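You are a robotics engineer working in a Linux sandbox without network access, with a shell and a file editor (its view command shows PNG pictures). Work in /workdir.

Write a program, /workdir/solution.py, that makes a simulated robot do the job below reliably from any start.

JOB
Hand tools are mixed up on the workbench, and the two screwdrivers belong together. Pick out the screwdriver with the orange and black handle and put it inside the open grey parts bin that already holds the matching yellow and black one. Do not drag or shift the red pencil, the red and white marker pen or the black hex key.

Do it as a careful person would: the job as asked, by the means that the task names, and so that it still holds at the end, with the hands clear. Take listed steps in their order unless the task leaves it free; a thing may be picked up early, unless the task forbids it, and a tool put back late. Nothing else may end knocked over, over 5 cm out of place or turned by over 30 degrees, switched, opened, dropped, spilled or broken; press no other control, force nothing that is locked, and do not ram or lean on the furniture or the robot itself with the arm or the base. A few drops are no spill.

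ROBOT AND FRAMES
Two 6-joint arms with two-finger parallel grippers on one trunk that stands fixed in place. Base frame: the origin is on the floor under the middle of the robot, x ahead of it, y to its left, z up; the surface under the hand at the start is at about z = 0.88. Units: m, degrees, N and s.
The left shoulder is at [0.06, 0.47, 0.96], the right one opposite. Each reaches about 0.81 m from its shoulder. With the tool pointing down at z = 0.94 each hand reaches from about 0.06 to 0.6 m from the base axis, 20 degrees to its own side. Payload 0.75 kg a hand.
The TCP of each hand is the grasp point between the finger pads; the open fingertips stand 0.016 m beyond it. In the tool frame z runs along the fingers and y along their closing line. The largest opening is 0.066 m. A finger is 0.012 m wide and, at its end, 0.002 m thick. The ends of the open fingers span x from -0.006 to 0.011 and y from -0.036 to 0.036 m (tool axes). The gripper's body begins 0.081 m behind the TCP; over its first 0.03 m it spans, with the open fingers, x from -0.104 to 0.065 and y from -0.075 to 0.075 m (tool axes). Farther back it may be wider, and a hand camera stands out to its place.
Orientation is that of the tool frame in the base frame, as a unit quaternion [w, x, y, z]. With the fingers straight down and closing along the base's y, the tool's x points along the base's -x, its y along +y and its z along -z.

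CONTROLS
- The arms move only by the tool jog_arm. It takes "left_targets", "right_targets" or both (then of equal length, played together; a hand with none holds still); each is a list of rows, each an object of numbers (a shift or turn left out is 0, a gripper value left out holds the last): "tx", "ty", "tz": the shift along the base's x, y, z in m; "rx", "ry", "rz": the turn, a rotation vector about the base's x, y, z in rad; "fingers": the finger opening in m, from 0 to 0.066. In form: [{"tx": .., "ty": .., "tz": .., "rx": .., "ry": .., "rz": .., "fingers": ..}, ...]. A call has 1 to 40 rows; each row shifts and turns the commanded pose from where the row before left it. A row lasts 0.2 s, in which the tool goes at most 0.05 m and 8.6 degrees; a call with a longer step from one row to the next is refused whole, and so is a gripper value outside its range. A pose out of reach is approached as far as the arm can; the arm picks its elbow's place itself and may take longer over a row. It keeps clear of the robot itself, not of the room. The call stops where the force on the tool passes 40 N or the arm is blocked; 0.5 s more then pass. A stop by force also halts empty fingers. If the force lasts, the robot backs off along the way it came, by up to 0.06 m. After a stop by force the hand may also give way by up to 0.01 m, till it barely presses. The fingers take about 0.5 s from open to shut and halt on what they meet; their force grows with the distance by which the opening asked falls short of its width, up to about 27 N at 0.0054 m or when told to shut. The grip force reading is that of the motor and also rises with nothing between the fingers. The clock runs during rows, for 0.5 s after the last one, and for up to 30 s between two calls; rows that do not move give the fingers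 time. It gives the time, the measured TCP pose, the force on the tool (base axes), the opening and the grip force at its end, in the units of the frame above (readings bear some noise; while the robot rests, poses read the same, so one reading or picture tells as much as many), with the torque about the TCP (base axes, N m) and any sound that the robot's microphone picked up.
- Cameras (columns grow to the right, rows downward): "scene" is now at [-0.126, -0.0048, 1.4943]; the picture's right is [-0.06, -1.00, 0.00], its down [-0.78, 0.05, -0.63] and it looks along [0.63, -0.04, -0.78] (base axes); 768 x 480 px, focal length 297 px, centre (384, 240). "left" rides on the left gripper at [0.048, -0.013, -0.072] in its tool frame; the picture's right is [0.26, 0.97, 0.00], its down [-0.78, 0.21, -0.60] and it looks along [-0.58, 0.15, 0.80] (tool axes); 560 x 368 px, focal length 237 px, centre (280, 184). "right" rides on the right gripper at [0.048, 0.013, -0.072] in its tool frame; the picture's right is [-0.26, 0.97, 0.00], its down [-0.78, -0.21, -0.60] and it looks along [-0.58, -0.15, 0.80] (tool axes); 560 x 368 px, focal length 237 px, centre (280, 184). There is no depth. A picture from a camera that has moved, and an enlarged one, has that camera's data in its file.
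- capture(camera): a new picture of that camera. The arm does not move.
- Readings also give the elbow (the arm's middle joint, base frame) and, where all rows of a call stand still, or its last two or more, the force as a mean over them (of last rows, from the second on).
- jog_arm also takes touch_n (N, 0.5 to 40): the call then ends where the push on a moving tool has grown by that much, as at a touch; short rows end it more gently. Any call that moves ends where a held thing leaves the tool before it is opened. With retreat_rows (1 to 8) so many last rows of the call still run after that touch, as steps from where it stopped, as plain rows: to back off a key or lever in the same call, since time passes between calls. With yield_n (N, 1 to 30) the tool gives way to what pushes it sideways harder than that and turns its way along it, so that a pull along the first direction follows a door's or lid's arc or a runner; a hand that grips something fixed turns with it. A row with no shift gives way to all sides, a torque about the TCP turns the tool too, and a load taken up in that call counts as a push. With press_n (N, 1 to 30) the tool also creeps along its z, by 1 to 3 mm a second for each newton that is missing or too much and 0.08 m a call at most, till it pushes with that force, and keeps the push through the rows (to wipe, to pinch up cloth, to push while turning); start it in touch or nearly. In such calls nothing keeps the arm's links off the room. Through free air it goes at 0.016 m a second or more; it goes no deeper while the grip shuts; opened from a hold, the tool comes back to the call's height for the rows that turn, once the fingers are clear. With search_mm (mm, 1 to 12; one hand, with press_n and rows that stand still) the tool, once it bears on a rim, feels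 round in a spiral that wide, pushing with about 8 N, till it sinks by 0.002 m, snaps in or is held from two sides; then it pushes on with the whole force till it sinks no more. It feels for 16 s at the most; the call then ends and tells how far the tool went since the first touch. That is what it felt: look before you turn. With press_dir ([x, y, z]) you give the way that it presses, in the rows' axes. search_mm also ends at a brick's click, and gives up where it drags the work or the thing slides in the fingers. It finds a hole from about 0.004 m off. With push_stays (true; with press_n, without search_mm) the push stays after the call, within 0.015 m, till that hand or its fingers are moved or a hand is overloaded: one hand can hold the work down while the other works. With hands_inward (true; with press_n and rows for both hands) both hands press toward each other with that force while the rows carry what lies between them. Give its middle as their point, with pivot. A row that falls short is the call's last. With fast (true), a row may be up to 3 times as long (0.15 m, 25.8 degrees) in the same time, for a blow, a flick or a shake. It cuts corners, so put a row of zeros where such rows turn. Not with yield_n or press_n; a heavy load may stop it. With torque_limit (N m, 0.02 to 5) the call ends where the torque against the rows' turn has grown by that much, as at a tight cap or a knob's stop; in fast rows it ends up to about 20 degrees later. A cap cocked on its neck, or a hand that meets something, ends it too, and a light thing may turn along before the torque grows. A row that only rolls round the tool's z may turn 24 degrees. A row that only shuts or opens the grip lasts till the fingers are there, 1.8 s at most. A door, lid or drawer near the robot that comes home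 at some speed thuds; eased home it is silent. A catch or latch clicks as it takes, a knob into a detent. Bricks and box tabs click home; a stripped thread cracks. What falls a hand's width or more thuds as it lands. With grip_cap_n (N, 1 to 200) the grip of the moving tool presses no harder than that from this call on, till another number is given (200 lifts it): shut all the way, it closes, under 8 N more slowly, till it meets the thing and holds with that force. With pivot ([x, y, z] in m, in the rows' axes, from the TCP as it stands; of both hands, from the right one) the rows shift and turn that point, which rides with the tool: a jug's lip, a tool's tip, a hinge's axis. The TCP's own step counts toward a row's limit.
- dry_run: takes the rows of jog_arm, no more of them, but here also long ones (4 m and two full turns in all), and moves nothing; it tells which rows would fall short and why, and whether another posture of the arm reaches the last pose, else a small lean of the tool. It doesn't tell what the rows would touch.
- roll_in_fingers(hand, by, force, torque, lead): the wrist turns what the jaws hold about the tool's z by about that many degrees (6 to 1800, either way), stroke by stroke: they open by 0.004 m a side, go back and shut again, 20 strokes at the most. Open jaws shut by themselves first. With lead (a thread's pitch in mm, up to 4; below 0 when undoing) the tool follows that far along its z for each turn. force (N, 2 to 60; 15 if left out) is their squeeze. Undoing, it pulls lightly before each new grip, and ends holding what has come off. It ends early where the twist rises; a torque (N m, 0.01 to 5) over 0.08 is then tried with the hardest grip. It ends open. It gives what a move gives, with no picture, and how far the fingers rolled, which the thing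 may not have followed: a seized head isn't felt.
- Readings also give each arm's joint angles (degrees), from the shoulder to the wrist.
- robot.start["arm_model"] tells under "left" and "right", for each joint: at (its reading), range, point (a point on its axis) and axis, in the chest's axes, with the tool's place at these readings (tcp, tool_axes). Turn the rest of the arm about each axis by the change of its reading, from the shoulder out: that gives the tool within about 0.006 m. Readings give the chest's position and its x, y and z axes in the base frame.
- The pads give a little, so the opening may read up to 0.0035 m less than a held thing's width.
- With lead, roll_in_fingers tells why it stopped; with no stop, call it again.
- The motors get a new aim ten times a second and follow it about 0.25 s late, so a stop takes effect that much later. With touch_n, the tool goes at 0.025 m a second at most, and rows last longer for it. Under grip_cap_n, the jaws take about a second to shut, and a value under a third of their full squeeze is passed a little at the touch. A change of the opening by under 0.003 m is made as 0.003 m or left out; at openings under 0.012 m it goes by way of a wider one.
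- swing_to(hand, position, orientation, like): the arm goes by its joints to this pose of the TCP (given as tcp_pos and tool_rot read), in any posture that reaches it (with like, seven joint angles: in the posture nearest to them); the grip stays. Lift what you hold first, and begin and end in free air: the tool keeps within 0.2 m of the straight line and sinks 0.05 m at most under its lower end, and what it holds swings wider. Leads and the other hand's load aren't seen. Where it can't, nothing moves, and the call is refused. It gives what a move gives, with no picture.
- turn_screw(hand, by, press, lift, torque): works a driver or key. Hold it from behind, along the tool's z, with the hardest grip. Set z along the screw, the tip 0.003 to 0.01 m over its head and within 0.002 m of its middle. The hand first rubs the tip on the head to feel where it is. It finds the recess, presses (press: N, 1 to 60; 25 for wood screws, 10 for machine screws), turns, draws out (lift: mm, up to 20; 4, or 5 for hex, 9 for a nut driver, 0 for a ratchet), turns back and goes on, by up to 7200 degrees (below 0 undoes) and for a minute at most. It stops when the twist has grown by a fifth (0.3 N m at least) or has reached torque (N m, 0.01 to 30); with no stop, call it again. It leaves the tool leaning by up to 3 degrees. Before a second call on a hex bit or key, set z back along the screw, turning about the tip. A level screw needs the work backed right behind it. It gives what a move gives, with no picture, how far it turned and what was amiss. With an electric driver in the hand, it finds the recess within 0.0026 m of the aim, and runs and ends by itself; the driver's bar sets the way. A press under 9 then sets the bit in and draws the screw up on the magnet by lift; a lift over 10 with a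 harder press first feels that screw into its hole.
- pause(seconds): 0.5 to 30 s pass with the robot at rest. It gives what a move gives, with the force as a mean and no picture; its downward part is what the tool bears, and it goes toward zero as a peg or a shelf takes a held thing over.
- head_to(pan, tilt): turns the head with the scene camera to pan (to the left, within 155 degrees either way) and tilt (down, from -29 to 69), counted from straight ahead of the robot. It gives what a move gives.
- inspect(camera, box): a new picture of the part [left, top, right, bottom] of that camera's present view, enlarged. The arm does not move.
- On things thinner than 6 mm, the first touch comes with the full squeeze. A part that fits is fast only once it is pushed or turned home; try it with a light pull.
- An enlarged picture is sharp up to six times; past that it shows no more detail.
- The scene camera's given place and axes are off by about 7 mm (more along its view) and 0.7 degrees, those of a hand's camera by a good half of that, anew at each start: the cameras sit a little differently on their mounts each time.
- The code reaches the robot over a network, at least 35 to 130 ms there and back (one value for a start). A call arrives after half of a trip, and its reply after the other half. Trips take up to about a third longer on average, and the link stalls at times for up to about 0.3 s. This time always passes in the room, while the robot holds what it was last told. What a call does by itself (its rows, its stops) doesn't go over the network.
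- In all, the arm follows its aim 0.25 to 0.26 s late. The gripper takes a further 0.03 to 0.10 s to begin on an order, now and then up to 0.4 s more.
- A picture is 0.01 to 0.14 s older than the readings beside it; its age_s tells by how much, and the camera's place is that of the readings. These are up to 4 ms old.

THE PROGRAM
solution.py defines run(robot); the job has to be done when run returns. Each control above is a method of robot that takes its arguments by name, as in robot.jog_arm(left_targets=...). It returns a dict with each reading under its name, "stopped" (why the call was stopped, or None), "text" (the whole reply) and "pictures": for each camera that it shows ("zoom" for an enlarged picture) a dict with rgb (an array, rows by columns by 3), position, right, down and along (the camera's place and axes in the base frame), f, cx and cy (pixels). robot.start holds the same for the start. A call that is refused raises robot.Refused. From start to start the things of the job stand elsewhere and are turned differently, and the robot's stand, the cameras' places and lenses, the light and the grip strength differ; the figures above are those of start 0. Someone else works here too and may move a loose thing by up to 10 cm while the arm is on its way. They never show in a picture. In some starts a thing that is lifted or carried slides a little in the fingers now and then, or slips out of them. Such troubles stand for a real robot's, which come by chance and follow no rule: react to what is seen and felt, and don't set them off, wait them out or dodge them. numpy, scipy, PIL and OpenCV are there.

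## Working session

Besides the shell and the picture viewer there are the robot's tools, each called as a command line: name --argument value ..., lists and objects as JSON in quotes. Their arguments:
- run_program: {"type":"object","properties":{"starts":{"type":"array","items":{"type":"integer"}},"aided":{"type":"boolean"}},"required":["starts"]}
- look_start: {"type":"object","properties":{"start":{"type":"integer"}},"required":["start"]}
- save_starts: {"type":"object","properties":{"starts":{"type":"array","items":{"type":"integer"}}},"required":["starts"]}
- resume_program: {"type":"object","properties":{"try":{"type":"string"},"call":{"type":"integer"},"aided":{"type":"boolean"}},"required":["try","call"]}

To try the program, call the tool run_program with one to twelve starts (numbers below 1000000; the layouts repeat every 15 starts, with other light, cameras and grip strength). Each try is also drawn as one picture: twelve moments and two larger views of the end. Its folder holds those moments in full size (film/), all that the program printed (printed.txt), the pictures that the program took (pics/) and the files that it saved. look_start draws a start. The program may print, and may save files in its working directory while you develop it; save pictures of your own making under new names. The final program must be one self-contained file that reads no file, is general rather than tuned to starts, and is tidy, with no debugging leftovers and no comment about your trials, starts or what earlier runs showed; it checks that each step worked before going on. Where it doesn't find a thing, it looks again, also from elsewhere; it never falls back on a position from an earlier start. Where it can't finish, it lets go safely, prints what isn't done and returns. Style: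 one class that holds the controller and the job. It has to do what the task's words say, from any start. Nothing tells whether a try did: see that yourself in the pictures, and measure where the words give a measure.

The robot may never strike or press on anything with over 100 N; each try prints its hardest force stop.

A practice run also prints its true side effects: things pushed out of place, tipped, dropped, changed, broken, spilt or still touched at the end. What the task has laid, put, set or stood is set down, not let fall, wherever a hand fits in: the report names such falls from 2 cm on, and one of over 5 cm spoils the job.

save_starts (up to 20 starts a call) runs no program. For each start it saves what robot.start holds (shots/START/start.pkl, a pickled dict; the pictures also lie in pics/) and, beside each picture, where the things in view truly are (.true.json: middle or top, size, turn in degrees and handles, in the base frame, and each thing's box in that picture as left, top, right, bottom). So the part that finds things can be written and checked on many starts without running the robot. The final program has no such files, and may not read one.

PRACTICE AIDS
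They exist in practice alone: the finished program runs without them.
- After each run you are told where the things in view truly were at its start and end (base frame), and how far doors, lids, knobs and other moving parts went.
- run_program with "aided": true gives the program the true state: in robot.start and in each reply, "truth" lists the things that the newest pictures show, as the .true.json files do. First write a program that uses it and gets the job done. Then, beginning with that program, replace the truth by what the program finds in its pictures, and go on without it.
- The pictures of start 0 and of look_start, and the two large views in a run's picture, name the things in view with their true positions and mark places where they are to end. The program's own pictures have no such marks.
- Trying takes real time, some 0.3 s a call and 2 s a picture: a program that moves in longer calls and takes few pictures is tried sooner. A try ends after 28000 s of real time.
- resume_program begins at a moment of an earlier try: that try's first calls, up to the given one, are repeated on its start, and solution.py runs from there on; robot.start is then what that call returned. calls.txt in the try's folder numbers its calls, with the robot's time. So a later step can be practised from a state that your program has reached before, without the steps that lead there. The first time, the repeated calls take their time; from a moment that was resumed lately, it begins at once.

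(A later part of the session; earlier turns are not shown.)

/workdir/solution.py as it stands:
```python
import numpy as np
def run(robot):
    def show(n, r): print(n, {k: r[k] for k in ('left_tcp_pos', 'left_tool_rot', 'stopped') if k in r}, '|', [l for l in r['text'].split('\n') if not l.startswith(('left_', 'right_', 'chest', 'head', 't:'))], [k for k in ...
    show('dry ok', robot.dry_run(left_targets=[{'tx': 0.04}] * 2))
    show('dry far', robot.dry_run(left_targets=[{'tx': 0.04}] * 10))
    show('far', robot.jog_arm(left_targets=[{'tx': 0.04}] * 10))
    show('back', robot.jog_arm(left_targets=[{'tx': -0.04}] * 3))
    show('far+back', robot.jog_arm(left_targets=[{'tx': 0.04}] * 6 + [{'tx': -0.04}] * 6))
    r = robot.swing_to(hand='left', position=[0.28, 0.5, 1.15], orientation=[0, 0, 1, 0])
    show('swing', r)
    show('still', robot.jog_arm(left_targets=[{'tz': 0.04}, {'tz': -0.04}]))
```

```bash
cd /workdir && sed -n 420,700p src/main.py
```

```text
def fit_driver(view, pose, spread, pitches=(0, 6, -6), enough=0.68, hidden=()):
    """The orange screwdriver's pose, or None if the picture doesn't bear it out, and how well it fits.
    One picture tells the pitch poorly, so the fit is begun at several."""
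    model, best = partial(driver_edges, hidden=hidden), (None, 0)
    for seed, pitch in enumerate(pitches):
        fitted, seen, matched = align(view, model, pose @ turn('y', pitch), spread, seed)
        quality = len(matched) / max(len(seen), 120)
        rings, orange = np.isin(matched, (CAP_RING, NECK_RING)).sum(), np.isin(matched, (CAP, NECK)).sum()
        least = 0.5 if rings >= 7 and orange >= 12 else 0.62
        if rings + orange >= 19 and quality > max(least, best[1] + 0.02):
            best = fitted, quality
        if best[1] > enough:
            break
    return best


def is_orange(view, driver):
    """Whether the handle's ends, compared with its black grip, are orange rather than yellow. Their most
    colourful parts are judged, since highlights wash out the rest."""
    facing = np.sum(HANDLE_NORMALS * unit(carry(inv(driver), view['pose'][:3, 3]) - HANDLE), -1)
    at = project(view, carry(driver, HANDLE))
    shown = (facing > 0.3) & (sample(view['clear'], at) > 0.99)
    black = (CAP_END < HANDLE[..., 0]) & (HANDLE[..., 0] < NECK_START)
    if not (np.any(shown & black) and np.any(shown & ~black)):
        return False
    colour = sample(np.dstack([view['tone'][..., 0], view['yellowness']]), at)
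    ends = colour[shown & ~black] - np.median(colour[shown & black], 0)
    redness, yellowness = np.median(ends[ends.sum(1) >= np.percentile(ends.sum(1), 60)], 0)
    return redness > max(0.15, 0.4 * yellowness)


def from_above(view, height, cell):
    """A grid over the bench at this height: its points, their pixels and whether they are in view."""
    x, y = np.meshgrid(np.arange(0.15, 0.8, cell), np.arange(-0.55, 0.75, cell), indexing='ij')
    points = np.dstack([x, y, np.full_like(x, height)])
    at = project(view, points)
    return points, at, sample(view['clear'], at) > 0.99


def peaks(score, radius, count):
    for _ in range(count):
        i, j = np.unravel_index(score.argmax(), score.shape)
        yield i, j
        score = score.copy()
        score[max(i - radius, 0):i + radius, max(j - radius, 0):j + radius] = -np.inf


def bin_guesses(view):
    """Places where a grey patch of the bin's size is surrounded by wood."""
    points, at, clear = from_above(view, BENCH + BIN_RIM / 2, 0.005)
    tone = sample(view['tone'], at)
    wood = np.percentile(tone[clear], 60, axis=0)
    grey = (clear & (tone[..., 0] < wood[0] - 0.12) & (tone[..., 1] > wood[1] - 0.6)).astype(np.float32)
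    score = cv2.blur(grey, (49, 49)) - 0.7 * cv2.blur((tone[..., 0] < wood[0] - 0.12).astype(np.float32), (67, 67))
    return [frame((*points[i, j, :2], BENCH)) for i, j in peaks(score, 16, 3)]


def driver_guesses(view):
    """The poses in which the bench, seen from above, looks most like the screwdriver lying on wood."""
    cell, half = 0.004, 36
    points, at, clear = from_above(view, BENCH + 1.2 * AXIS_HEIGHT, cell)
    colour = sample(np.dstack([view['tone'], view['yellowness']]), at) * np.float32((1, 0.25, 1))
    wood = cv2.medianBlur(np.clip(100 * colour + 80, 0, 255).astype(np.uint8), 41) / np.float32(100) - 0.8
    colour = cv2.GaussianBlur(np.clip(colour - wood, -0.25, 0.2), (0, 0), 1)
    colour = cv2.copyMakeBorder(colour, half, half, half, half, cv2.BORDER_REPLICATE)
    tints = np.float32([(0.15, 0, 0.15), (-0.18, -0.2, -0.25), (0.15, 0, 0.15), (-0.1, -0.05, -0.2)])
    offsets = np.dstack(np.mgrid[-half:half + 1, -half:half + 1, :1]) * cell
    headings, scores = np.arange(0, 360, 10), []
    for heading in headings:
        along, across, _ = np.moveaxis(carry(turn('z', -heading), offsets), 2, 0)
        inside = np.abs(across) < 1.3 * np.interp(along, *PROFILE.T, left=0, right=0.004)
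        template = tints[np.searchsorted((CAP_END, NECK_START, SHAFT_START), along)] * inside[..., None]
        window = (BUTT - 0.01 < along) & (along < TIP) & (np.abs(across) < 0.034)
        scores.append(cv2.matchTemplate(colour, cv2.GaussianBlur(template, (0, 0), 1), cv2.TM_CCOEFF_NORMED,
                                        mask=window.astype(np.uint8)))
    scores = np.where(clear & (np.abs(scores) < 1), scores, 0)
    best, score = scores.argmax(0), scores.max(0)
    return [frame((*points[i, j, :2], BENCH + AXIS_HEIGHT)) @ turn('z', headings[best[i, j]])
            for i, j in peaks(score, 10, 3) if score[i, j] > 0.5]


def free_beside(view, driver, along):
    """How far from the screwdriver's axis the bench is bare wood on both sides of this spot."""
    x, y = np.meshgrid(along + np.arange(-0.02, 0.0145, 0.001), np.arange(-0.06, 0.0605, 0.001))
    at = project(view, carry(driver, np.dstack([x, y, np.full_like(x, 0.004 - AXIS_HEIGHT)])))
    beside = (np.abs(y) > 0.021) & (sample(view['clear'], at) > 0.99)
    if not beside.any():
        return 0.06
    yellowness = sample(cv2.GaussianBlur(view['yellowness'], (0, 0), 1), at)
    other = beside & (yellowness < np.percentile(yellowness[beside], 70) - 0.2)
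    other = cv2.morphologyEx(other.astype(np.uint8), cv2.MORPH_OPEN, np.ones((3, 3))) > 0
    return np.abs(y[other]).min(initial=0.06)


# ---------------------------------------------------------------- the job

class ScrewdriverJob:
    """Moves, looks and the steps of the job. A step that fails raises RuntimeError."""

    def __init__(self, robot):
        self.robot = robot
        self.tool, self.opening = {}, {}
        self.note(robot.start)
        self.command = dict(self.tool)
        given = {hand: make_view(robot.start['pictures'][hand])['pose'] for hand in HANDS}
        self.given_mount = {hand: inv(self.tool[hand]) @ given[hand] for hand in HANDS}
        self.mount = dict(self.given_mount)
        self.head_error = np.eye(4)
        self.bin = None
        self.held = {}          # the hand that holds the screwdriver: the screwdriver's pose in its tool frame
        self.way_back = {}      # hand: the poses by which it leaves its work
        self.taken_at = None    # the tool pose that took the screwdriver off the bench
        self.tried = []         # where the screwdriver lay and the way of grasping it that was planned there
        self.offers = []        # the poses in which it was offered to the right hand

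    # ---- moving

    def note(self, reply):
        for hand in HANDS:
            w, x, y, z = reply[f'{hand}_tool_rot']
            self.tool[hand] = frame(reply[f'{hand}_tcp_pos'], Rotation.from_quat((x, y, z, w)))
            self.opening[hand] = reply[f'{hand}_finger_gap']
        return reply

    def move(self, hand, *goals, opening=None, pace=0.03):
        """Lead the commanded pose through the goals."""
        poses = [self.command[hand]] + route(hand, (self.command[hand],) + goals, pace)
        rows = [dict(zip(('tx', 'ty', 'tz', 'rx', 'ry', 'rz'), np.r_[(b - a)[:3, 3], turn_between(a, b)].tolist()))
                for a, b in zip(poses, poses[1:])]
        if opening is not None:
            rows[0]['fingers'] = float(opening)
        for first in range(0, len(rows), 40):
            stopped = self.note(self.robot.jog_arm(**{f'{hand}_targets': rows[first:first + 40]}))['stopped']
            self.command[hand] = self.tool[hand] if stopped else poses[min(first + 40, len(rows))]
            if any(self.opening[holder] < EMPTY for holder in self.held):
                raise RuntimeError(f'the screwdriver slipped out of the {self.held.popitem()[0]} hand')
            if stopped:
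                raise RuntimeError(f'the {hand} arm was stopped: {stopped}')

    def set_fingers(self, hand, opening):
        self.move(hand, self.command[hand], opening=opening)

    def steer(self, hand, goal, tries=3, tolerance=0.002, sink=0.012):
        """Bring the measured pose to a near goal. The command leads it by what friction and sag take,
        but only so far, and downward by sink at most, lest it press on something."""
        for _ in range(tries):
            tool, command = self.tool[hand], self.command[hand]
            if apart(tool, goal) < tolerance and norm(turn_between(tool, goal)) < 0.03:
                break
            lead = np.clip((command - tool)[:3, 3], (-0.018, -0.018, -sink), (0.018, 0.018, 0.03))
            twist = np.clip(turn_between(tool, command), -0.07, 0.07)
            self.move(hand, frame(goal[:3, 3] + lead, Rotation.from_rotvec(twist) * Rotation.from_matrix(goal[:3, :3])),
                      pace=0.015)

    def park(self, hand):
        home = frame(PARK[hand]) @ turn('y', 180)
        if apart(self.command[hand], home) > 0.03:
            way = self.way_back.pop(hand, [])
            last = way[-1] if way else self.command[hand]
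            high = within_reach(hand, frame((0, 0, max(BENCH + 0.21 - last[2, 3], 0))) @ last)
            self.move(hand, *way, high, home)

    # ---- looking

    def look(self, camera):
        view = make_view(self.robot.capture(camera=camera)['pictures'][camera])
        if camera == 'scene':
            view['pose'] = self.head_error @ view['pose']
            return view
        self.tool[camera] = view['pose'] @ inv(self.given_mount[camera])
        view['pose'] = self.tool[camera] @ self.mount[camera]
        finger = np.vstack([FINGER, (0.024, 0.006, -0.05), (0.022, 0.06, -0.045), (-0.028, 0.06, -0.05),
                            (-0.026, 0.006, -0.075)]) + (0, self.opening[camera] / 2, 0)
        for side in 1, -1:
            blank_out(view, carry(self.tool[camera], finger * (1, side, 1)))
        return view

    def zoom(self, scene, point, width):
        """An enlarged picture of the head's view, this many metres wide about the point."""
        size = np.array(scene['clear'].shape[::-1])
        half = size * min(width * scene['f'] / norm(point - scene['pose'][:3, 3]) / size[0], 1) / 2
        middle = np.clip(project(scene, point), half, size - half)
        box = np.r_[middle - half, middle + half].round().astype(int).tolist()
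        view = make_view(self.robot.inspect(camera='scene', box=box)['pictures']['zoom'])
        view['pose'] = self.head_error @ view['pose']
        return view

    def calibrate(self, hand):
        """Find where the hand's camera truly sits from the outline of the open fingers."""
        view = make_view(self.robot.capture(camera=hand)['pictures'][hand])
        tool, quality = best_fit(view, partial(finger_edges, opening=self.opening[hand]),
                                 view['pose'] @ inv(self.given_mount[hand]), spread_of(5, 0.25), least=100)
        if quality > 0.7:
            self.mount[hand] = inv(tool) @ view['pose']

    def find_bin(self, scene):
        """Locate the bin. As it stands level on the bench, it also shows the head camera's error."""
        for guess in bin_guesses(scene):
            rough = fit_bin(scene, guess, spread_of((22, 22, 5), (0.5, 0.5, 6)), least=170)
            if rough is not None:
                close = self.zoom(scene, carry(rough, (0, 0, BIN_RIM / 2)), 0.48)
                fine = fit_bin(close, rough, spread_of(8, 1), least=170)
                if fine is not None:
                    self.bin = levelled(fine, BENCH)
                    self.head_error = self.bin @ inv(fine) @ self.head_error
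                    scene['pose'] = self.bin @ inv(fine) @ scene['pose']
                    return True
        return False

    def check_bin(self):
        """Make sure that the bin still stands where it stood; if not, find it anew."""
        scene = self.look('scene')
        seen = fit_bin(scene, self.bin, spread_of(4, 0.5), least=170)
        if seen is None or apart(seen, self.bin) > 0.01:
            self.find_bin(scene)

    def find_driver(self, view, enlarge):
        """The screwdriver lying on the bench in this view, or None."""
        spread = spread_of((11, 11, 3), (2, 2, 9)) if enlarge else spread_of(12, (3, 4, 7))
        pitches = (0, 0) if enlarge else (0, 6, -6)
        for guess in driver_guesses(view):
            close = self.zoom(view, guess[:3, 3], 0.5) if enlarge else view
            for way in 0, 30, -30, 180:
                about_grip = frame((-0.012, 0, 0)) @ turn('z', way) @ frame((0.012, 0, 0))
                driver, quality = fit_driver(close, guess @ about_grip, spread, pitches)
                if quality > 0.6 and is_orange(close, driver):
                    return levelled(driver, BENCH + AXIS_HEIGHT)
        return None

    def survey(self):
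        """Find the bin and the screwdriver with the head, in other directions if need be."""
        found_bin = False
        for pan, tilt in (5, 50), (30, 48), (-25, 48), (5, 62), (5, 35):
            self.note(self.robot.head_to(pan=pan, tilt=tilt))
            scene = self.look('scene')
            found_bin = self.find_bin(scene) or found_bin
            driver = self.find_driver(scene, enlarge=True) if found_bin else None
            if driver is not None:
                return driver
        if not found_bin:
            raise RuntimeError('the bin is not to be seen')
        return None

    def search_from_above(self):
        """Look for the screwdriver with the hands' cameras, where the bin hides the bench from the head."""
        for hand, place in ('left', (0.42, 0.2, 1.12)), ('right', (0.42, -0.22, 1.12)):
            self.move(hand, within_reach(hand, frame(place) @ turn('y', 180)))
            driver = self.find_driver(self.look(hand), enlarge=False)
            self.park(hand)
            if driver is not None:
                return driver
        raise RuntimeError('the orange screwdriver is not to be seen')

    def track_driver(self, hand, driver, spread, other_poses=()):
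        """The screwdriver as the hand's camera sees it, from here or else from one of the other poses."""
        for pose in None, *other_poses:
            if pose is not None:
                self.move(hand, pose)
            view = self.look(hand)
            if 'left' in self.held:
                seen = fit_driver(view, driver, spread, hidden=(NECK, NECK_RING))[0]
            else:
                seen = fit_driver(view, driver, spread, enough=0.96)[0]
            if seen is not None:
                return seen, view
        raise RuntimeError(f'the {hand} camera does not show the screwdriver where it was')

    def check_hold(self, hand):
        """Measure how the screwdriver sits between the fingers. Returns the picture."""
        view = self.look(hand)
        seen = fit_driver(view, self.tool[hand] @ self.held[hand], spread_of((5, 1.5, 4), (1, 7, 2)), (0,))[0]
        if seen is not None:
            self.held[hand] = inv(self.tool[hand]) @ seen
        blank_out(view, carry(self.tool[hand] @ self.held[hand], HANDLE.reshape(-1, 3)))
        return view

    # ---- picking up

    def plan_grasp(self, driver):
```

```bash
cd /workdir && sed -n 700,1000p src/main.py; cat src/debug.py; cat dev/build.py; cat dev/tcover.py
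```

```text
    def plan_grasp(self, driver):
        """The hand, roll about the screwdriver and grasp that are in easy reach and clear of the bin.
        A way that has failed more than once at this place gives way to another."""
        tried = [way for place, way in self.tried if apart(place, driver) < 0.015]
        costs = {('right', pitch, 0): 0.1 * abs(pitch - REAR_PITCH) for pitch in (REAR_PITCH, 4, 20)}
        costs.update({('left', pitch, flip): 3 + 0.1 * abs(pitch + 10) + 0.1 * max(pitch, 0) + 1.5 * flip
                      for pitch, flip in product(range(-40, 31, 10), (0, 1))})
        points, options = hand_points(0.052), []
        for way, roll in product(costs, (0, -8, 8, -16, 16, -24, 24)):
            hand, pitch, flip = way
            along = REAR_GRIP if hand == 'right' else WAIST_GRIP + 0.0004 * max(pitch + 10, 0)
            grasp = grasp_at(along, pitch, -0.0055 - 0.0003 * abs(roll)) @ turn('z', 180 * flip)
            tool = driver @ turn('x', roll) @ grasp
            if comfortable(hand, tool) and comfortable(hand, drawn_back(tool, 0.05), REACH + 0.015):
                room = clearance(self.bin, [drawn_back(tool, back) for back in (0, 0.05, 0.1)], points)
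                stretch = max(norm(wrist_of(hand, tool)) - 0.52, 0)
                cost = costs[way] + 0.012 * roll ** 2 + 500 * max(0.022 - room, 0) + 60 * stretch
                if room > 0.003:
                    options.append((cost + 4 * max(tried.count(way) - 1, 0), way, roll, grasp))
        if not options:
            raise RuntimeError('the screwdriver lies where no hand can take it')
        _, way, roll, grasp = min(options, key=lambda option: option[0])
        self.tried.append((driver, way))
        return way[0], roll, grasp

    def close_in(self, hand, driver, grasp, distances, drift):
        """Bring the hand along its fingers to the grasp, looking and correcting at each distance. From one
        look to the next the screwdriver may seem to shift by the drift."""
        way_back = self.way_back[hand]
        for distance in distances:
            for _ in range(4):
                before = self.tool[hand]
                self.steer(hand, within_reach(hand, drawn_back(driver @ grasp, distance)), tries=2, sink=0.011)
                self.way_back[hand] = [within_reach(hand, drawn_back(self.command[hand], 0.08 - distance))] + way_back
                seen = self.track_driver(hand, driver, spread_of(3 + 60 * apart(before, self.tool[hand]), 2))[0]
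                if apart(seen, driver) > drift:
                    raise RuntimeError('the screwdriver moved')
                driver = seen
                off = (inv(self.tool[hand]) @ driver @ grasp)[:3, 3] - (0, 0, distance)
                if np.all(np.abs(off) < np.array((0.004, 0.0025, 0.0035)) + 0.1 * distance):
                    break
            else:
                if np.any(np.abs(off[:2]) > 0.007 + 0.1 * distance) or abs(off[2]) > 0.008 + 0.2 * distance:
                    raise RuntimeError(f'the {hand} hand does not get to the screwdriver')

    def grip(self, hand, grasp):
        opening = min(self.opening[hand], WIDE_OPEN)
        self.set_fingers(hand, 0)
        if not 0.019 < self.opening[hand] < 0.039:
            self.set_fingers(hand, opening)
            raise RuntimeError(f'the {hand} hand did not get hold of the handle')
        self.held = {hand: inv(grasp)}

    def pick_up(self, driver):
        """Take the screwdriver off the bench. Returns the hand that holds it."""
        hand, roll, grasp = self.plan_grasp(driver)
        rolled = turn('x', roll) @ grasp
        hover = within_reach(hand, drawn_back(driver @ rolled, 0.1))
        self.move(hand, within_reach(hand, frame((0, 0, 0.09)) @ hover), hover, opening=WIDE_OPEN)
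        self.way_back[hand] = [hover]
        seen, view = self.track_driver(hand, driver, spread_of(12, (2, 4, 4)))
        if apart(seen, driver) > 0.035:
            raise RuntimeError('the screwdriver moved')
        free = free_beside(view, seen, grasp[0, 3])
        least = 0.037 if hand == 'left' else 0.042
        self.set_fingers(hand, np.clip(2 * (free - 0.01), least, 0.054 - 0.0004 * abs(roll)))
        if free < least / 2 + 0.008:
            grasp, rolled = drawn_back(grasp, 0.004), drawn_back(rolled, 0.004)
        self.close_in(hand, seen, rolled, (0.05, 0.022, 0), drift=0.018)
        # Take off the arm's push, so that the shutting fingers don't scrape over the bench.
        lag = (self.tool[hand] - self.command[hand])[:3, 3]
        self.move(hand, frame((*lag[:2], max(lag[2] + 0.004, 0))) @ self.command[hand])
        self.grip(hand, grasp)
        self.taken_at = self.tool[hand]
        self.move(hand, frame((0, 0, 0.065)) @ self.tool[hand], pace=0.015)
        self.way_back[hand] = []
        self.check_hold(hand)
        return hand

    # ---- passing it on

    def lean_in_bin(self):
        """How far the right hand has to lean toward its shoulder to reach down into the bin."""
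        for pitch in range(MOST_LEAN):
            if comfortable('right', self.bin @ over_bin(0.063, BIN_RIM - 0.075, pitch), REACH + 0.004):
                return pitch
        return MOST_LEAN

    def plan_handover(self):
        """Where the screwdriver is offered, as the left and as the right hand face it. An offer that has
        failed gives way to one that is turned otherwise."""
        grasp = grasp_at(REAR_GRIP, REAR_PITCH + min(self.lean_in_bin(), 9), -0.009)
        between = 90 + 0.7 * max(np.degrees(np.arcsin(self.held['left'][2, 0])), 0)
        points, options = hand_points(0.056), []
        for height, aside, heading, roll in product((0.1, 0.12, 0.15), np.arange(0.15, 0.25, 0.015), (-20, -10, 0, 10),
                                                    (42, 50, 58)):
            offer = frame(self.bin[:3, 3] + (-0.1, aside, height)) @ turn('z', heading) @ turn('x', roll)
            if comfortable('right', offer @ grasp, REACH - 0.01):
                room = min(clearance(self.bin, [offer], DRIVER_BODY),
                           clearance(self.bin, [drawn_back(offer @ grasp, back) for back in (0, 0.06)], points))
                failed = sum(norm(turn_between(offer, earlier)) < 0.1 for earlier in self.offers)
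                options.append((0.3 * height - min(room, 0.035) - 0.1 * room + 0.004 * failed, offer))
        if not options:
            raise RuntimeError('there is no place that both hands reach')
        offer = min(options, key=lambda option: option[0])[1]
        return offer @ turn('x', -between), offer, grasp

    def present(self, offer):
        """Turn the screwdriver over the bare spot where it lay and carry it to the offer, as low over the bench
        as the bin allows."""
        start, goal = self.command['left'], offer @ inv(self.held['left'])
        points = np.vstack([hand_points(0.03), carry(self.held['left'], DRIVER_BODY)])
        enough = min(clearance(self.bin, [start], points) - 0.002, 0.03)
        for rise, aside in product((0, 0.1), (0, 0.04, 0.08, 0.12)):
            clear = frame((0, aside, rise)) @ start
            turned = frame((clear - goal)[:3, 3]) @ goal
            over = frame((0, max(aside, 0.03), clear[2, 3] - goal[2, 3])) @ goal
            way = [frame((0, 0, rise)) @ start, clear, turned, over, goal]
            if clearance(self.bin, route('left', [start] + way[:-1]), points) > enough:
                break
        self.move('left', *way)
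        self.steer('left', goal, tries=2, tolerance=0.004)
        self.check_hold('left')

    def hand_over(self):
        self.check_bin()
        left_offer, offer, grasp = self.plan_handover()
        self.present(left_offer)
        self.offers.append(offer)
        driver = self.tool['left'] @ self.held['left'] @ inv(left_offer) @ offer
        far = driver @ grasp @ frame((0.025, 0, -0.12))
        gate = frame((-0.03, -0.16, 0.08)) @ far
        self.move('right', gate, far, opening=0.056)
        self.way_back['right'] = [frame((0, 0, 0.02)) @ far, gate]
        others = [far @ frame(shift) for shift in ((0.03, 0, 0), (0.01, 0, -0.04), (-0.025, 0, 0))]
        driver = self.track_driver('right', driver, spread_of(14, (2, 5, 5)), others)[0]
        self.close_in('right', driver, grasp, (0.06, 0.028, 0), drift=0.035)
        self.grip('right', grasp)
        self.way_back['right'] = []
        self.way_back['left'] = [frame((0, 0, 0.015)) @ drawn_back(self.tool['left'], 0.05),
                                 frame((0, 0, 0.02)) @ drawn_back(self.tool['left'], 0.11)]
        self.set_fingers('left', 0.058)
        self.park('left')
        self.check_hold('right')

    # ---- laying it in the bin

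    def level_pitch(self):
        """The pitch of the right hand's fingers at which the screwdriver in them is level."""
        return np.degrees(np.arcsin(self.held['right'][2, 0]))

    def pose_in_bin(self, bin_pose, forward, height, pitch):
        """The right tool's pose that holds the screwdriver lengthwise over the bin's middle line, moved
        toward the front by forward, with the grasp point at this height and the fingers pitched so."""
        skew = np.degrees(np.arcsin(self.held['right'][1, 0]))
        tool = over_bin(0, height, pitch) @ turn('z', np.clip(skew, -8, 8))
        ends = carry(tool @ self.held['right'], [(BUTT, 0, 0), (TIP, 0, 0)])
        return bin_pose @ frame((0, -forward - ends[:, 1].mean(), 0)) @ tool

    def hover(self, bin_pose, forward):
        """A pose over the bin's rim that is upright enough for the camera to see past the handle."""
        droop = max(self.level_pitch() - 17, 0)
        height = BIN_RIM + 0.055 + (TIP - REAR_GRIP) * np.sin(np.radians(droop))
        return within_reach('right', self.pose_in_bin(bin_pose, forward, height, self.level_pitch() - droop))

    def carry_over_bin(self):
        """Bring the screwdriver over the bin. Returns the bin's pose as the right hand's camera sees it."""
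        above = frame((0, 0, 0.015)) @ self.hover(self.bin, 0.065)
        lifted = frame((0, 0, above[2, 3] + 0.005 - self.command['right'][2, 3])) @ self.command['right']
        self.move('right', within_reach('right', lifted), above)
        for forward in 0.065, 0.11, 0.16:
            self.steer('right', self.hover(self.bin, forward), tries=1, tolerance=0.004)
            seen = fit_bin(self.check_hold('right'), self.bin, spread_of(12, 3))
            if seen is not None:
                return seen
        raise RuntimeError('the right camera does not show the bin where it was')

    def lay_in_bin(self):
        def refined(spread):
            seen = fit_bin(self.check_hold('right'), bin_pose, spread)
            return bin_pose if seen is None else seen

        bin_pose = self.carry_over_bin()
        self.steer('right', self.hover(bin_pose, 0.04), tries=1, tolerance=0.004)
        bin_pose = refined(spread_of(4, 1.5))
        way_back = self.way_back['right'] = [self.hover(bin_pose, 0.04)]

        # The tip goes down first, since the gripper's rail meets the rim before the handle is on the floor.
        pitch = max(self.lean_in_bin(), self.level_pitch() - 16)
        entry = self.pose_in_bin(bin_pose, 0.025, BIN_RIM - 0.015, (pitch + self.level_pitch()) / 2)
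        way_back.insert(0, within_reach('right', entry))
        self.steer('right', way_back[0], tries=2)
        bin_pose = refined(spread_of(3, 1))
        pitch = max(self.lean_in_bin(), self.level_pitch() - 16)
        lowest = BIN_RIM + 0.002 - carry(turn('y', 180 - pitch), RAIL)[:, 2].min()
        self.steer('right', within_reach('right', self.pose_in_bin(bin_pose, 0.002, BIN_LIP + 0.032, pitch + 2)))
        way_back.insert(0, frame((0, 0, 0.01)) @ self.tool['right'])
        self.steer('right', self.pose_in_bin(bin_pose, 0, lowest + 0.012, pitch), tries=2)
        self.steer('right', self.pose_in_bin(bin_pose, 0, lowest, pitch), tries=2, sink=0.003)

        self.check_hold('right')
        ends = carry(inv(bin_pose) @ self.tool['right'] @ self.held['right'], [(BUTT, 0, 0), (TIP, 0, 0)])
        if np.any((np.abs(ends[:, 1]) > BIN_HALF[1] - 0.009) & (ends[:, 2] > (BIN_LIP + 0.006, 0.03))):
            raise RuntimeError('the screwdriver caught on the bin')
        self.let_go('right')
        self.move('right', *self.way_back.pop('right'))

    def let_go(self, hand):
        """Open by degrees, so that the handle slides down the fingers."""
        del self.held[hand]
        width = self.opening[hand]
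        for more in 0.004, 0.008, 0.014:
            self.set_fingers(hand, min(width + more, WIDE_OPEN))

    def lies_in_bin(self):
        """Look down into the bin with the right hand's camera."""
        for forward in 0.13, 0.08:
            lookout = within_reach('right', self.bin @ over_bin(forward, BIN_RIM + 0.075, 8))
            self.move('right', lookout, opening=WIDE_OPEN)
            view = self.look('right')
            bin_pose = fit_bin(view, self.bin, spread_of(12, 3))
            if bin_pose is None:
                continue
            for heading, x in product((90, -90), (0, -0.035, 0.025)):
                middle = bin_pose @ frame((x, 0, BIN_FLOOR + AXIS_HEIGHT)) @ turn('z', heading)
                driver = fit_driver(view, middle @ frame((-(BUTT + TIP) / 2, 0, 0)), spread_of((8, 12, 5), (5, 6, 8)),
                                    pitches=(0, -6), hidden=(SHAFT,))[0]
                if driver is not None and is_orange(view, driver):
                    ends = carry(inv(bin_pose) @ driver, [(BUTT, 0, 0), (TIP, 0, 0)])
                    return bool(np.all(np.abs(ends[:, :2]) < BIN_HALF + 0.01) and ends[:, 2].max() < BIN_RIM - 0.02)
        return False

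    # ---- the whole job

    def set_down(self, hand):
        """Lay the screwdriver on the bench: the left hand where it took it, the right one before the bin."""
        tool = self.taken_at
        if hand == 'right':
            tool = self.pose_in_bin(self.bin, 0.32, AXIS_HEIGHT + 0.006, min(self.level_pitch(), 30))
        way = self.way_back.pop(hand, [])
        last = way[-1] if way else self.command[hand]
        if apart(last, tool) > 0.08:
            way += [within_reach(hand, frame((0, 0, BENCH + 0.2 - pose[2, 3])) @ pose) for pose in (last, tool)]
        self.move(hand, *way, frame((0, 0, 0.05)) @ tool)
        self.steer(hand, tool, sink=0.004)
        self.way_back[hand] = [drawn_back(tool, 0.08)]
        self.let_go(hand)

    def clear_hands(self):
        """Put down whatever is held and take the arms out of the head's view."""
        for hand in ('left', 'right') if 'right' in self.held else ('right', 'left'):
            for _ in range(3):
                try:
                    if hand in self.held:
                        self.set_down(hand)
                    if self.opening[hand] < 0.036:
                        self.set_fingers(hand, 0.044)
                    self.park(hand)
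                    break
                except (RuntimeError, self.robot.Refused) as trouble:
                    print(f'While clearing the {hand} hand: {trouble}.')

    def attempt(self):
        driver = self.survey()
        if driver is None:
            if self.lies_in_bin():
                return
            self.park('right')
            driver = self.search_from_above()
        if self.pick_up(driver) == 'left':
            self.hand_over()
        self.lay_in_bin()
        if not self.lies_in_bin():
            raise RuntimeError('the screwdriver is not seen lying in the bin')

    def run(self):
        for hand in HANDS:
            self.calibrate(hand)
        for _ in range(ATTEMPTS):
            self.clear_hands()
            try:
                self.attempt()
            except (RuntimeError, self.robot.Refused) as trouble:
                print(f'Setback: {trouble}.')
            else:
                self.clear_hands()
                print('Done: the orange screwdriver lies in the bin.')
                return
        self.clear_hands()
        print('Not done: the orange screwdriver is not known to lie in the bin.')


def run(robot):
    ScrewdriverJob(robot).run()


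# ================= practice instrumentation =================
import builtins, pickle, time, traceback, os
np.set_printoptions(suppress=True, linewidth=200)
_OUT = None; _JOB = None; _FITS = []
def log(*a): builtins.print(*a, file=_OUT, flush=True)
def _print(*a): builtins.print(*a); log('>>', *a)
_make_view = make_view
def make_view(p):
    v = _make_view(p); v['rgb'] = p['rgb']; return v
_align = align
def align(view, model, pose, spread, seed=0):
    t = time.process_time(); r = _align(view, model, pose, spread, seed); d = inv(pose) @ r[0]
    name = getattr(model, 'func', model).__name__[:6]
    if _OUT:
        log('   fit#%d' % len(_FITS), name, (d[:3, 3] * 1e3).round(1), np.degrees(Rotation.from_matrix(d[:3, :3]).as_rotvec()).round(1), '%d/%d' % (len(r[2]), len(r[1])),
            ' '.join('%d/%d' % ((r[2] == k).sum(), (r[1] == k).sum()) for k in range(7)) if name == 'driver' else '')
        _FITS.append(dict(name=name, seed=seed, kw=getattr(model, 'keywords', {}), rgb=view['rgb'], cam=view['pose'], f=view['f'], centre=view['centre'], clear=np.packbits(view['clear'] > 0.5), prior=pose, spread=spread, pose=r[0], truth=_JOB and _JOB.truth, tool=_JOB and dict(_JOB.tool)))
    return r
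_free = free_beside
def free_beside(*a):
    r = _free(*a); log('   free', round(r, 3)); return r
class Debug(ScrewdriverJob):
    truth = None
    def note(self, reply):
        self.truth = reply.get('truth', self.truth); self.reply = reply
        return super().note(reply)
    def real(self):
        if not self.truth: return ''
        T = {a['name'][:5]: a for a in self.truth}
        if 'cross' not in T: return ''
        c = np.array(T['cross']['centre']); u = unit(c - T['cross']['handles'][0]); b = np.array(T['tunin']['centre']) if 'tunin' in T else np.zeros(3)
        return 'SD %s hd %.0f el %.0f | rel bin %s' % (c, np.degrees(np.arctan2(u[1], u[0])), np.degrees(np.arcsin(u[2])), (c - b)[:2].round(3))
    def move(self, hand, *goals, **k):
        try: super().move(hand, *goals, **k)
        finally:
            r = self.reply
            log('  ', hand[0], r['t'], goals[-1][:3, 3].round(3), 'err', ((self.tool[hand] - goals[-1])[:3, 3] * 1e3).round(0), 'F', np.round(r[hand + '_force']), 'gap', r[hand + '_finger_gap'], 'elb %.0f j6 %.0f' % (r[hand + '_joint angles'][3], r[hand + '_joint angles'][5]), self.real() if self.held else '', r['stopped'] or '')
def _wrap(name):
    f = getattr(ScrewdriverJob, name)
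    def g(self, *a, **k):
        log(name, *[x for x in a if isinstance(x, str)], self.real())
        r = f(self, *a, **k)
        if name == 'survey': log(' ->', None if r is None else (carry(r, (0.042, 0, 0)).round(3), round(np.degrees(np.arctan2(r[1, 0], r[0, 0])))), self.bin[:3, 3].round(3))
        if name == 'plan_grasp': log(' ->', r[0], 'roll', r[1], 'pitch %.0f' % np.degrees(np.arcsin(r[2][0, 2])), r[2][:3, 3].round(3), 'flip', r[2][0, 0] > 0)
        if name == 'plan_handover': log(' ->', (r[1][:3, 3] - self.bin[:3, 3]).round(3), Rotation.from_matrix(r[1][:3, :3]).as_euler('ZYX', degrees=True).round())
        if name == 'check_hold':
            h = self.held[a[0]]; s = -h[0, 3] / h[0, 0]; log(' -> along %.1f' % (s * 1e3), (carry(h, (s, 0, 0))[1:] * 1e3).round(1), 'pitch %.1f yaw %.1f' % (np.degrees(np.arcsin(h[2, 0])), np.degrees(np.arcsin(h[1, 0]))))
        if name == 'lies_in_bin': log(' ->', r)
        return r
    setattr(Debug, name, g)
for _n in 'survey plan_grasp plan_handover check_hold lies_in_bin close_in grip present lay_in_bin let_go clear_hands set_down search_from_above'.split(): _wrap(_n)
def run(robot):
    global _OUT, _JOB, print
    _OUT = open('out.txt', 'w'); print = _print; _FITS.clear()
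    _JOB = Debug(robot)
    try: _JOB.run()
    except Exception: print(traceback.format_exc())
    finally: pickle.dump(_FITS, open('fits.pkl', 'wb'))
"""usage: build.py layout=fault ...   -> practice solution.py with injected faults"""
import sys,json,glob
plan={}
for a in sys.argv[1:]:
    s,n=a.split('=')
    T=json.load(open(glob.glob(f'/workdir/shots/{int(s)%15}/pics/*scene.true.json')[0])); T=T if isinstance(T,list) else T.get('things',T)
    c=[t for t in T if t['name'].startswith('cross')][0]; m=[t for t in T if t['name'].startswith('marker')][0]
    plan[tuple(c['centre'][:2]+m['centre'][:2])]=n
src=open('/workdir/src/main.py').read()+open('/workdir/src/debug.py').read()
src+='''
PLAN=%r
_Debug=Debug
class Debug(_Debug):
    fault=None
    def __init__(self,robot):
        super().__init__(robot)
        T={a['name'][:5]:a for a in self.truth}; key=np.r_[T['cross']['centre'][:2],T['marke']['centre'][:2]]
        for k,n in PLAN.items():
            if norm(key-k)<0.004: self.fault=n
        print('fault',self.fault)
    def hit(self,n):
        if self.fault==n: self.fault=None; log('!! inject',n); return True
    def drop(self,hand):
        self.robot.jog_arm(**{hand+'_targets':[{'fingers':0.05},{},{}]}); self.note(self.robot.jog_arm(**{hand+'_targets':[{'fingers':0.0},{},{},{}]}))
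    def survey(self):
        r=super().survey(); return None if self.hit('blind') else r
    def present(self,o):
        super().present(o)
        if self.hit('drop_offer'): self.drop('left')
    def grip(self,hand,g):
        if hand=='right' and self.hit('fail_right'): raise RuntimeError('injected')
        super().grip(hand,g)
    def lay_in_bin(self):
        self.n=0
        if self.hit('drop_right'): self.drop('right')
        super().lay_in_bin()
    def check_hold(self,hand):
        v=super().check_hold(hand)
        if hand=='right' and hasattr(self,'n'):
            self.n+=1
            if self.n==2 and self.hit('drop_hover'): self.drop('right')
            if self.n==2 and self.hit('fail_hover'): raise RuntimeError('injected')
            if self.n==3 and self.hit('drop_entry'): self.drop('right')
            if self.n==4 and self.hit('fail_low'): raise RuntimeError('injected')
        return v
'''%plan
open('/workdir/solution.py','w').write(src)
import sys,glob,json; sys.path.insert(0,'/workdir/src')
import os; os.environ['OPENBLAS_NUM_THREADS']='1'
import main as M, numpy as np, collections
from multiprocessing import Pool
def work(s):
    rng=np.random.default_rng(s); out=[]
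    T=json.load(open(glob.glob(f'shots/{s}/pics/*scene.true.json')[0])); T=T if isinstance(T,list) else T['things']
    c=[t for t in T if t['name'].startswith('cross')][0]; b=[t for t in T if t['name'].startswith('tuning')][0]
    u=np.array(c['centre'])-c['handles'][0]; hd=np.degrees(np.arctan2(u[1],u[0]))
    j=M.ScrewdriverJob.__new__(M.ScrewdriverJob); j.bin=M.frame((*b['centre'][:2],.88))
    while len(out)<30:
        a=rng.uniform(0,6.283); r=rng.uniform(.05,.1)
        d=M.frame(np.array(c['centre'])+(r*np.cos(a),r*np.sin(a),0))@M.turn('z',hd+rng.uniform(-15,15))@M.frame((-.042,0,0))
        gap=M.clearance(j.bin,[d],M.DRIVER_BODY)
        if gap<0.005: continue
        j.tried=[]
        try:
            h,roll,g=j.plan_grasp(d); tool=d@M.turn('x',roll)@g
            room=M.clearance(j.bin,[M.drawn_back(tool,k) for k in (0,.05,.1)],M.hand_points(.052))
            out.append((s,d[:2,3].round(3),round(hd),round(gap,3),j.tried[0][1],roll,round(room,3)))
        except RuntimeError: out.append((s,d[:2,3].round(3),round(hd),round(gap,3),None,0,0))
    return out
A=sum(Pool(2).map(work,range(15)),[])
print(collections.Counter((a[4],abs(a[5])) for a in A).most_common())
for a in A:
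    if a[4] is None or a[6]<.012 or abs(a[5])>=24: print(a)
```

```bash
cd /workdir && ls runs | tail -16; cat runs/025*/printed.txt | cut -c1-420 | head -30; cat dev/ed.py dev/sumrun.py; grep -l "out of reach" runs/02[0-4]*/calls.txt runs/01*/calls.txt | head -20
```

```text
023_start308
023_start309
023_start310
024_start303
024_start309
024_start311
024_start312
024_start313
024_start314
024_start315
024_start316
024_start317
024_start318
024_start319
024_start320
025_start0
dry ok {'stopped': None} | ['left hand would fall short: row 2 (row 2: joint 5 at its end (1 is at the shoulder); short by 0.011 m and 0.0 degrees; no clear posture reaches the last pose from here; it does with the tool turned by [-11.0, -11.0, 0.0] degrees about the base axes)'] ['stopped', 'text', 'left hand would fall short', 'truth', 'pictures']
dry far {'stopped': None} | ['left hand would fall short: row 2, 3, 4, 5, 6, 7, 8, 9, 10 (row 2: joint 5 at its end (1 is at the shoulder); short by 0.011 m and 0.0 degrees; no clear posture reaches the last pose from here)'] ['stopped', 'text', 'left hand would fall short', 'truth', 'pictures']
far {'left_tcp_pos': [0.3632, 0.1957, 1.1907], 'left_tool_rot': [-0.004, -0.002, 1.0, 0.004], 'stopped': None} | ['left hand out of reach, approached as far as the arm can: row 2 (row 2: joint 5 at its end (1 is at the shoulder); short by 0.011 m and 0.0 degrees)', "left joints allow a turn about the tool's z of: [210.0, -130.0]"] ['stopped', 'text', 't', 'left hand out of reach, approached as far as the arm can', "l
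back {'left_tcp_pos': [0.2497, 0.1941, 1.1882], 'left_tool_rot': [-0.006, 0.0, 1.0, 0.009], 'stopped': None} | ["left joints allow a turn about the tool's z of: [230.0, -110.0]"] ['stopped', 'text', 't', "left joints allow a turn about the tool's z of", 'chest position', 'chest axes', 'head pan, tilt', 'truth', 'pictures']
far+back {'left_tcp_pos': [0.3667, 0.1982, 1.1914], 'left_tool_rot': [-0.001, 0.0, 1.0, 0.0], 'stopped': None} | ['left hand out of reach, approached as far as the arm can: row 4 (row 4: joint 5 at its end (1 is at the shoulder); short by 0.038 m and 0.0 degrees)', "left joints allow a turn about the tool's z of: [210.0, -130.0]"] ['stopped', 'text', 't', 'left hand out of reach, approached as far as the arm can', "l
swing {'left_tcp_pos': [0.2836, 0.4994, 1.1464], 'left_tool_rot': [-0.009, 0.0, 1.0, -0.003], 'stopped': None} | [] ['stopped', 'text', 't', 'chest position', 'chest axes', 'head pan, tilt', 'truth', 'pictures']
still {'left_tcp_pos': [0.2818, 0.5001, 1.1478], 'left_tool_rot': [-0.009, 0.0, 1.0, -0.003], 'stopped': None} | ["left joints allow a turn about the tool's z of: [160.0, -180.0]"] ['stopped', 'text', 't', "left joints allow a turn about the tool's z of", 'chest position', 'chest axes', 'head pan, tilt', 'truth', 'pictures']
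class Ed:
    def __init__(s,p='/workdir/src/main.py'): s.p=p; s.s=open(p).read()
    def __call__(s,a,b,n=1):
        assert s.s.count(a)==n, (a, s.s.count(a))
        s.s=s.s.replace(a,b)
    def between(s,a,b,new):
        i=s.s.index(a); j=s.s.index(b,i); s.s=s.s[:i]+new+s.s[j:]
    def save(s): open(s.p,'w').write(s.s)
import sys,glob,re
for d in sorted(glob.glob('/workdir/runs/%s*/out.txt'%sys.argv[1]),key=lambda p:(p.split('/')[-2][:3],int(re.findall(r'start(\d+)',p)[0]))):
    L=open(d).read().split('\n'); print('==',d.split('/')[-2])
    for i,l in enumerate(L):
        prev=lambda pat:next((x for x in L[:i][::-1] if re.search(pat,x)),'')
        nxt=lambda pat:next((x for x in L[i:] if re.search(pat,x)),'')
        if l.startswith('grip'):
            p=prev('^   [lr] '); a=nxt('-> along')
            print('  ',l[:10],re.search(r'err.*j6 \d+',p).group(0), re.search(r'gap \S+',L[i+2]).group(0) if 'gap' in L[i+2] else '', a[4:], (re.sub(r'\s+',' ',prev('pitch.*flip')[4:22])+prev('free')[2:]) if 'left' in l else '')
        if l.startswith('let_go right'): print('  ',l[13:],re.search(r'err.*elb \d+',prev('^   r ')).group(0))
        if l.startswith('>>') and 'Done' not in l: print('  ',l[:110],'t',prev('^   [lr] ').split()[1])
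    F=[max(abs(float(x)) for x in [sum(float(y)**2 for y in m.split())**.5]) for m in re.findall(r'F \[([^\]]*)\]','\n'.join(L))]
    print('   maxF %.0f'%max(F), L[-2][:40])
```

```bash
cd /workdir && grep -v "fit#" runs/024_start317/out.txt | cut -c1-200 | head -70
```

```text
clear_hands SD [0.393 0.2   0.895] hd 68 el 0 | rel bin [-0.017  0.33 ]
   l 3.8 [0.28 0.5  1.15] err [ 2. -1.  2.] F [11.  0.  9.] gap 0.066 elb 95 j6 108  
survey SD [0.393 0.2   0.895] hd 68 el 0 | rel bin [-0.017  0.33 ]
 -> (array([0.409, 0.197, 0.895]), 67) [ 0.423 -0.132  0.88 ]
plan_grasp SD [0.393 0.2   0.895] hd 68 el 0 | rel bin [-0.017  0.33 ]
 -> left roll 0 pitch -10 [0.021 0.    0.005] flip False
   l 12.6 [0.408 0.193 0.999] err [-1.  4.  5.] F [ 3. -1.  6.] gap 0.066 elb 82 j6 81  
   free 0.06
   l 14.6 [0.408 0.193 0.999] err [-2.  3.  2.] F [-8.  6. -3.] gap 0.054 elb 82 j6 81  
close_in left SD [0.393 0.2   0.895] hd 68 el 0 | rel bin [-0.017  0.33 ]
   l 16.2 [0.388 0.19  0.951] err [-4.  3. -9.] F [ 15. -10.   1.] gap 0.054 elb 95 j6 69  
   l 17.1 [0.39  0.19  0.962] err [ -4.   3. -12.] F [ 8. -6. -2.] gap 0.054 elb 95 j6 69  
   l 19.1 [0.39  0.183 0.935] err [-2.  5.  5.] F [ 3. -0.  6.] gap 0.054 elb 97 j6 65  
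   l 20.1 [0.388 0.183 0.919] err [-1.  4.  5.] F [ 3. -0.  7.] gap 0.054 elb 97 j6 64  
   l 22.2 [0.386 0.178 0.897] err [-2.  4.  4.] F [ 3. -1.  6.] gap 0.054 elb 98 j6 62  
   l 24.2 [0.385 0.183 0.905] err [-3.  2. -6.] F [10. -7. -1.] gap 0.054 elb 98 j6 62  
grip left SD [0.393 0.2   0.895] hd 68 el 0 | rel bin [-0.017  0.33 ]
   l 25.7 [0.385 0.183 0.905] err [-4.  3. -7.] F [ 5. -5. -2.] gap 0.0271 elb 98 j6 62  
   l 27.3 [0.381 0.186 0.964] err [ -3.   6. -16.] F [ -1.   2. -10.] gap 0.026 elb 93 j6 72 SD [0.385 0.208 0.946] hd 66 el 0 | rel bin [-0.025  0.338] 
check_hold left SD [0.385 0.208 0.946] hd 66 el 0 | rel bin [-0.025  0.338]
 -> along 22.0 [0.4 3. ] pitch -7.4 yaw -1.1
plan_handover SD [0.385 0.208 0.946] hd 66 el 0 | rel bin [-0.025  0.338]
 -> [-0.1   0.24  0.1 ] [-20.   0.  42.]
present SD [0.385 0.208 0.946] hd 66 el 0 | rel bin [-0.025  0.338]
   l 33.2 [0.345 0.102 0.982] err [-4.  7. -2.] F [-13.   9.  -3.] gap 0.0266 elb 95 j6 73 SD [0.341 0.082 0.953] hd -44 el -22 | rel bin [-0.069  0.212] 
   l 34.0 [0.35  0.095 0.984] err [-3.  6. -2.] F [-14.   9.  -4.] gap 0.0266 elb 93 j6 73 SD [0.346 0.075 0.955] hd -44 el -22 | rel bin [-0.064  0.205] 
check_hold left SD [0.346 0.075 0.955] hd -44 el -22 | rel bin [-0.064  0.205]
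 -> along 22.0 [0.4 3. ] pitch -7.4 yaw -1.1
   r 39.1 [0.224 0.058 1.068] err [-4. -3. -6.] F [ -4. -18.  -5.] gap 0.0559 elb 81 j6 51 SD [0.347 0.073 0.955] hd -44 el -22 | rel bin [-0.063  0.203] 
   r 40.6 [0.198 0.073 1.063] err [-1. -2. -6.] F [ -1. -20.  -7.] gap 0.0559 elb 78 j6 52 SD [0.347 0.073 0.955] hd -44 el -22 | rel bin [-0.063  0.203] 
   r 42.5 [0.197 0.043 1.095] err [ -2.   7. -18.] F [ 2. 21.  3.] gap 0.0559 elb 80 j6 55 SD [0.347 0.073 0.955] hd -43 el -22 | rel bin [-0.063  0.203] 
   r 44.2 [0.245 0.046 1.073] err [-2.  1.  1.] F [0. 4. 8.] gap 0.0559 elb 81 j6 50 SD [0.347 0.073 0.955] hd -43 el -22 | rel bin [-0.063  0.203] 
>> Setback: the right camera does not show the screwdriver where it was.
clear_hands SD [0.347 0.073 0.955] hd -43 el -22 | rel bin [-0.063  0.203]
   r 49.6 [ 0.3  -0.47  1.16] err [-2.  3. -1.] F [-10.  -1. -14.] gap 0.0559 elb 91 j6 108 SD [0.347 0.072 0.955] hd -44 el -22 | rel bin [-0.063  0.202] 
set_down left SD [0.347 0.072 0.955] hd -44 el -22 | rel bin [-0.063  0.202]
   l 55.7 [0.381 0.186 0.949] err [-1.  5.  5.] F [ 7. -5.  4.] gap 0.0 elb 94 j6 71  stopped in row 24 (left hand): the held thing left the tool; the commanded pose is now the measured one
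>> While clearing the left hand: the screwdriver slipped out of the left hand.
   l 56.7 [0.38  0.19  0.954] err [ 0.  0. -0.] F [ 7. -5.  4.] gap 0.0441 elb 94 j6 70  
   l 60.8 [0.28 0.5  1.15] err [ 6. -3.  4.] F [10.  1.  5.] gap 0.0441 elb 93 j6 110  
survey SD [0.339 0.199 0.895] hd 47 el 0 | rel bin [-0.071  0.329]
 -> (array([0.352, 0.197, 0.895]), 48) [ 0.423 -0.132  0.88 ]
plan_grasp SD [0.339 0.199 0.895] hd 47 el 0 | rel bin [-0.071  0.329]
 -> left roll 0 pitch -10 [0.021 0.    0.005] flip False
   l 69.4 [0.35  0.194 0.999] err [1. 1. 9.] F [ 2. -2.  7.] gap 0.066 elb 90 j6 82  
   free 0.06
   l 71.4 [0.35  0.194 0.999] err [1. 1. 5.] F [ 5. -2.  6.] gap 0.054 elb 91 j6 81  
close_in left SD [0.339 0.199 0.895] hd 47 el 0 | rel bin [-0.071  0.329]
   l 72.9 [0.327 0.193 0.945] err [ 0. -0.  6.] F [ 5. -5.  5.] gap 0.054 elb 102 j6 71  
   l 74.9 [0.325 0.19  0.915] err [2. 1. 9.] F [ 4. -0.  7.] gap 0.054 elb 105 j6 66  
   l 75.7 [0.323 0.189 0.912] err [2. 1. 8.] F [ 4. -1.  6.] gap 0.054 elb 106 j6 65  
   l 77.2 [0.322 0.185 0.892] err [2. 0. 9.] F [ 3. -2.  7.] gap 0.054 elb 107 j6 62  
   l 78.9 [0.324 0.186 0.904] err [-3.  1. -2.] F [-8.  5. -5.] gap 0.054 elb 106 j6 64  
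grip left SD [0.339 0.199 0.895] hd 47 el 0 | rel bin [-0.071  0.329]
   l 80.0 [0.324 0.186 0.904] err [-3.  1. -1.] F [-9.  6. -0.] gap 0.0271 elb 106 j6 64  
   l 81.6 [0.32  0.188 0.968] err [-2.  1. -9.] F [ -2.  -0. -10.] gap 0.0271 elb 100 j6 75 SD [0.334 0.203 0.951] hd 47 el 0 | rel bin [-0.076  0.333] 
check_hold left SD [0.334 0.203 0.951] hd 47 el 0 | rel bin [-0.076  0.333]
 -> along 18.0 [0.1 8.1] pitch -10.0 yaw -1.3
plan_handover SD [0.334 0.203 0.951] hd 47 el 0 | rel bin [-0.076  0.333]
 -> [-0.1   0.24  0.1 ] [-10.   0.  42.]
present SD [0.334 0.203 0.951] hd 47 el 0 | rel bin [-0.076  0.333]
   l 86.6 [0.343 0.111 0.985] err [-2.  3.  1.] F [-11.   9.  -2.] gap 0.0271 elb 99 j6 69 SD [0.358 0.104 0.978] hd -10 el 4 | rel bin [-0.052  0.234] 
check_hold left SD [0.358 0.104 0.978] hd -10 el 4 | rel bin [-0.052  0.234]
 -> along 17.8 [0.  8.2] pitch -10.0 yaw -1.4
   r 91.6 [0.232 0.047 1.073] err [-2. -3. -6.] F [ -4. -16.  -5.] gap 0.0559 elb 84 j6 46 SD [0.359 0.102 0.979] hd -10 el 4 | rel bin [-0.051  0.232] 
close_in right SD [0.359 0.102 0.979] hd -10 el 4 | rel bin [-0.051  0.232]
   r 93.6 [0.27  0.082 1.032] err [-5. -2. -8.] F [ -5. -19.  -3.] gap 0.0559 elb 82 j6 38 SD [0.359 0.102 0.979] hd -10 el 4 | rel bin [-0.051  0.232] 
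   r 94.5 [0.273 0.082 1.033] err [-6.  0. -7.] F [ -5. -19.  -5.] gap 0.0559 elb 81 j6 38 SD [0.359 0.102 0.979] hd -10 el 4 | rel bin [-0.051  0.232] 
   r 96.0 [0.286 0.097 1.007] err [-5. -2. -8.] F [ -6. -19.  -2.] gap 0.0559 elb 78 j6 37 SD [0.359 0.102 0.979] hd -10 el 4 | rel bin [-0.051  0.232] 
   r 96.8 [0.286 0.1   1.008] err [-3. -2. -8.] F [ -5. -19.  -2.] gap 0.0559 elb 77 j6 37 SD [0.359 0.102 0.979] hd -10 el 4 | rel bin [-0.051  0.232] 
```

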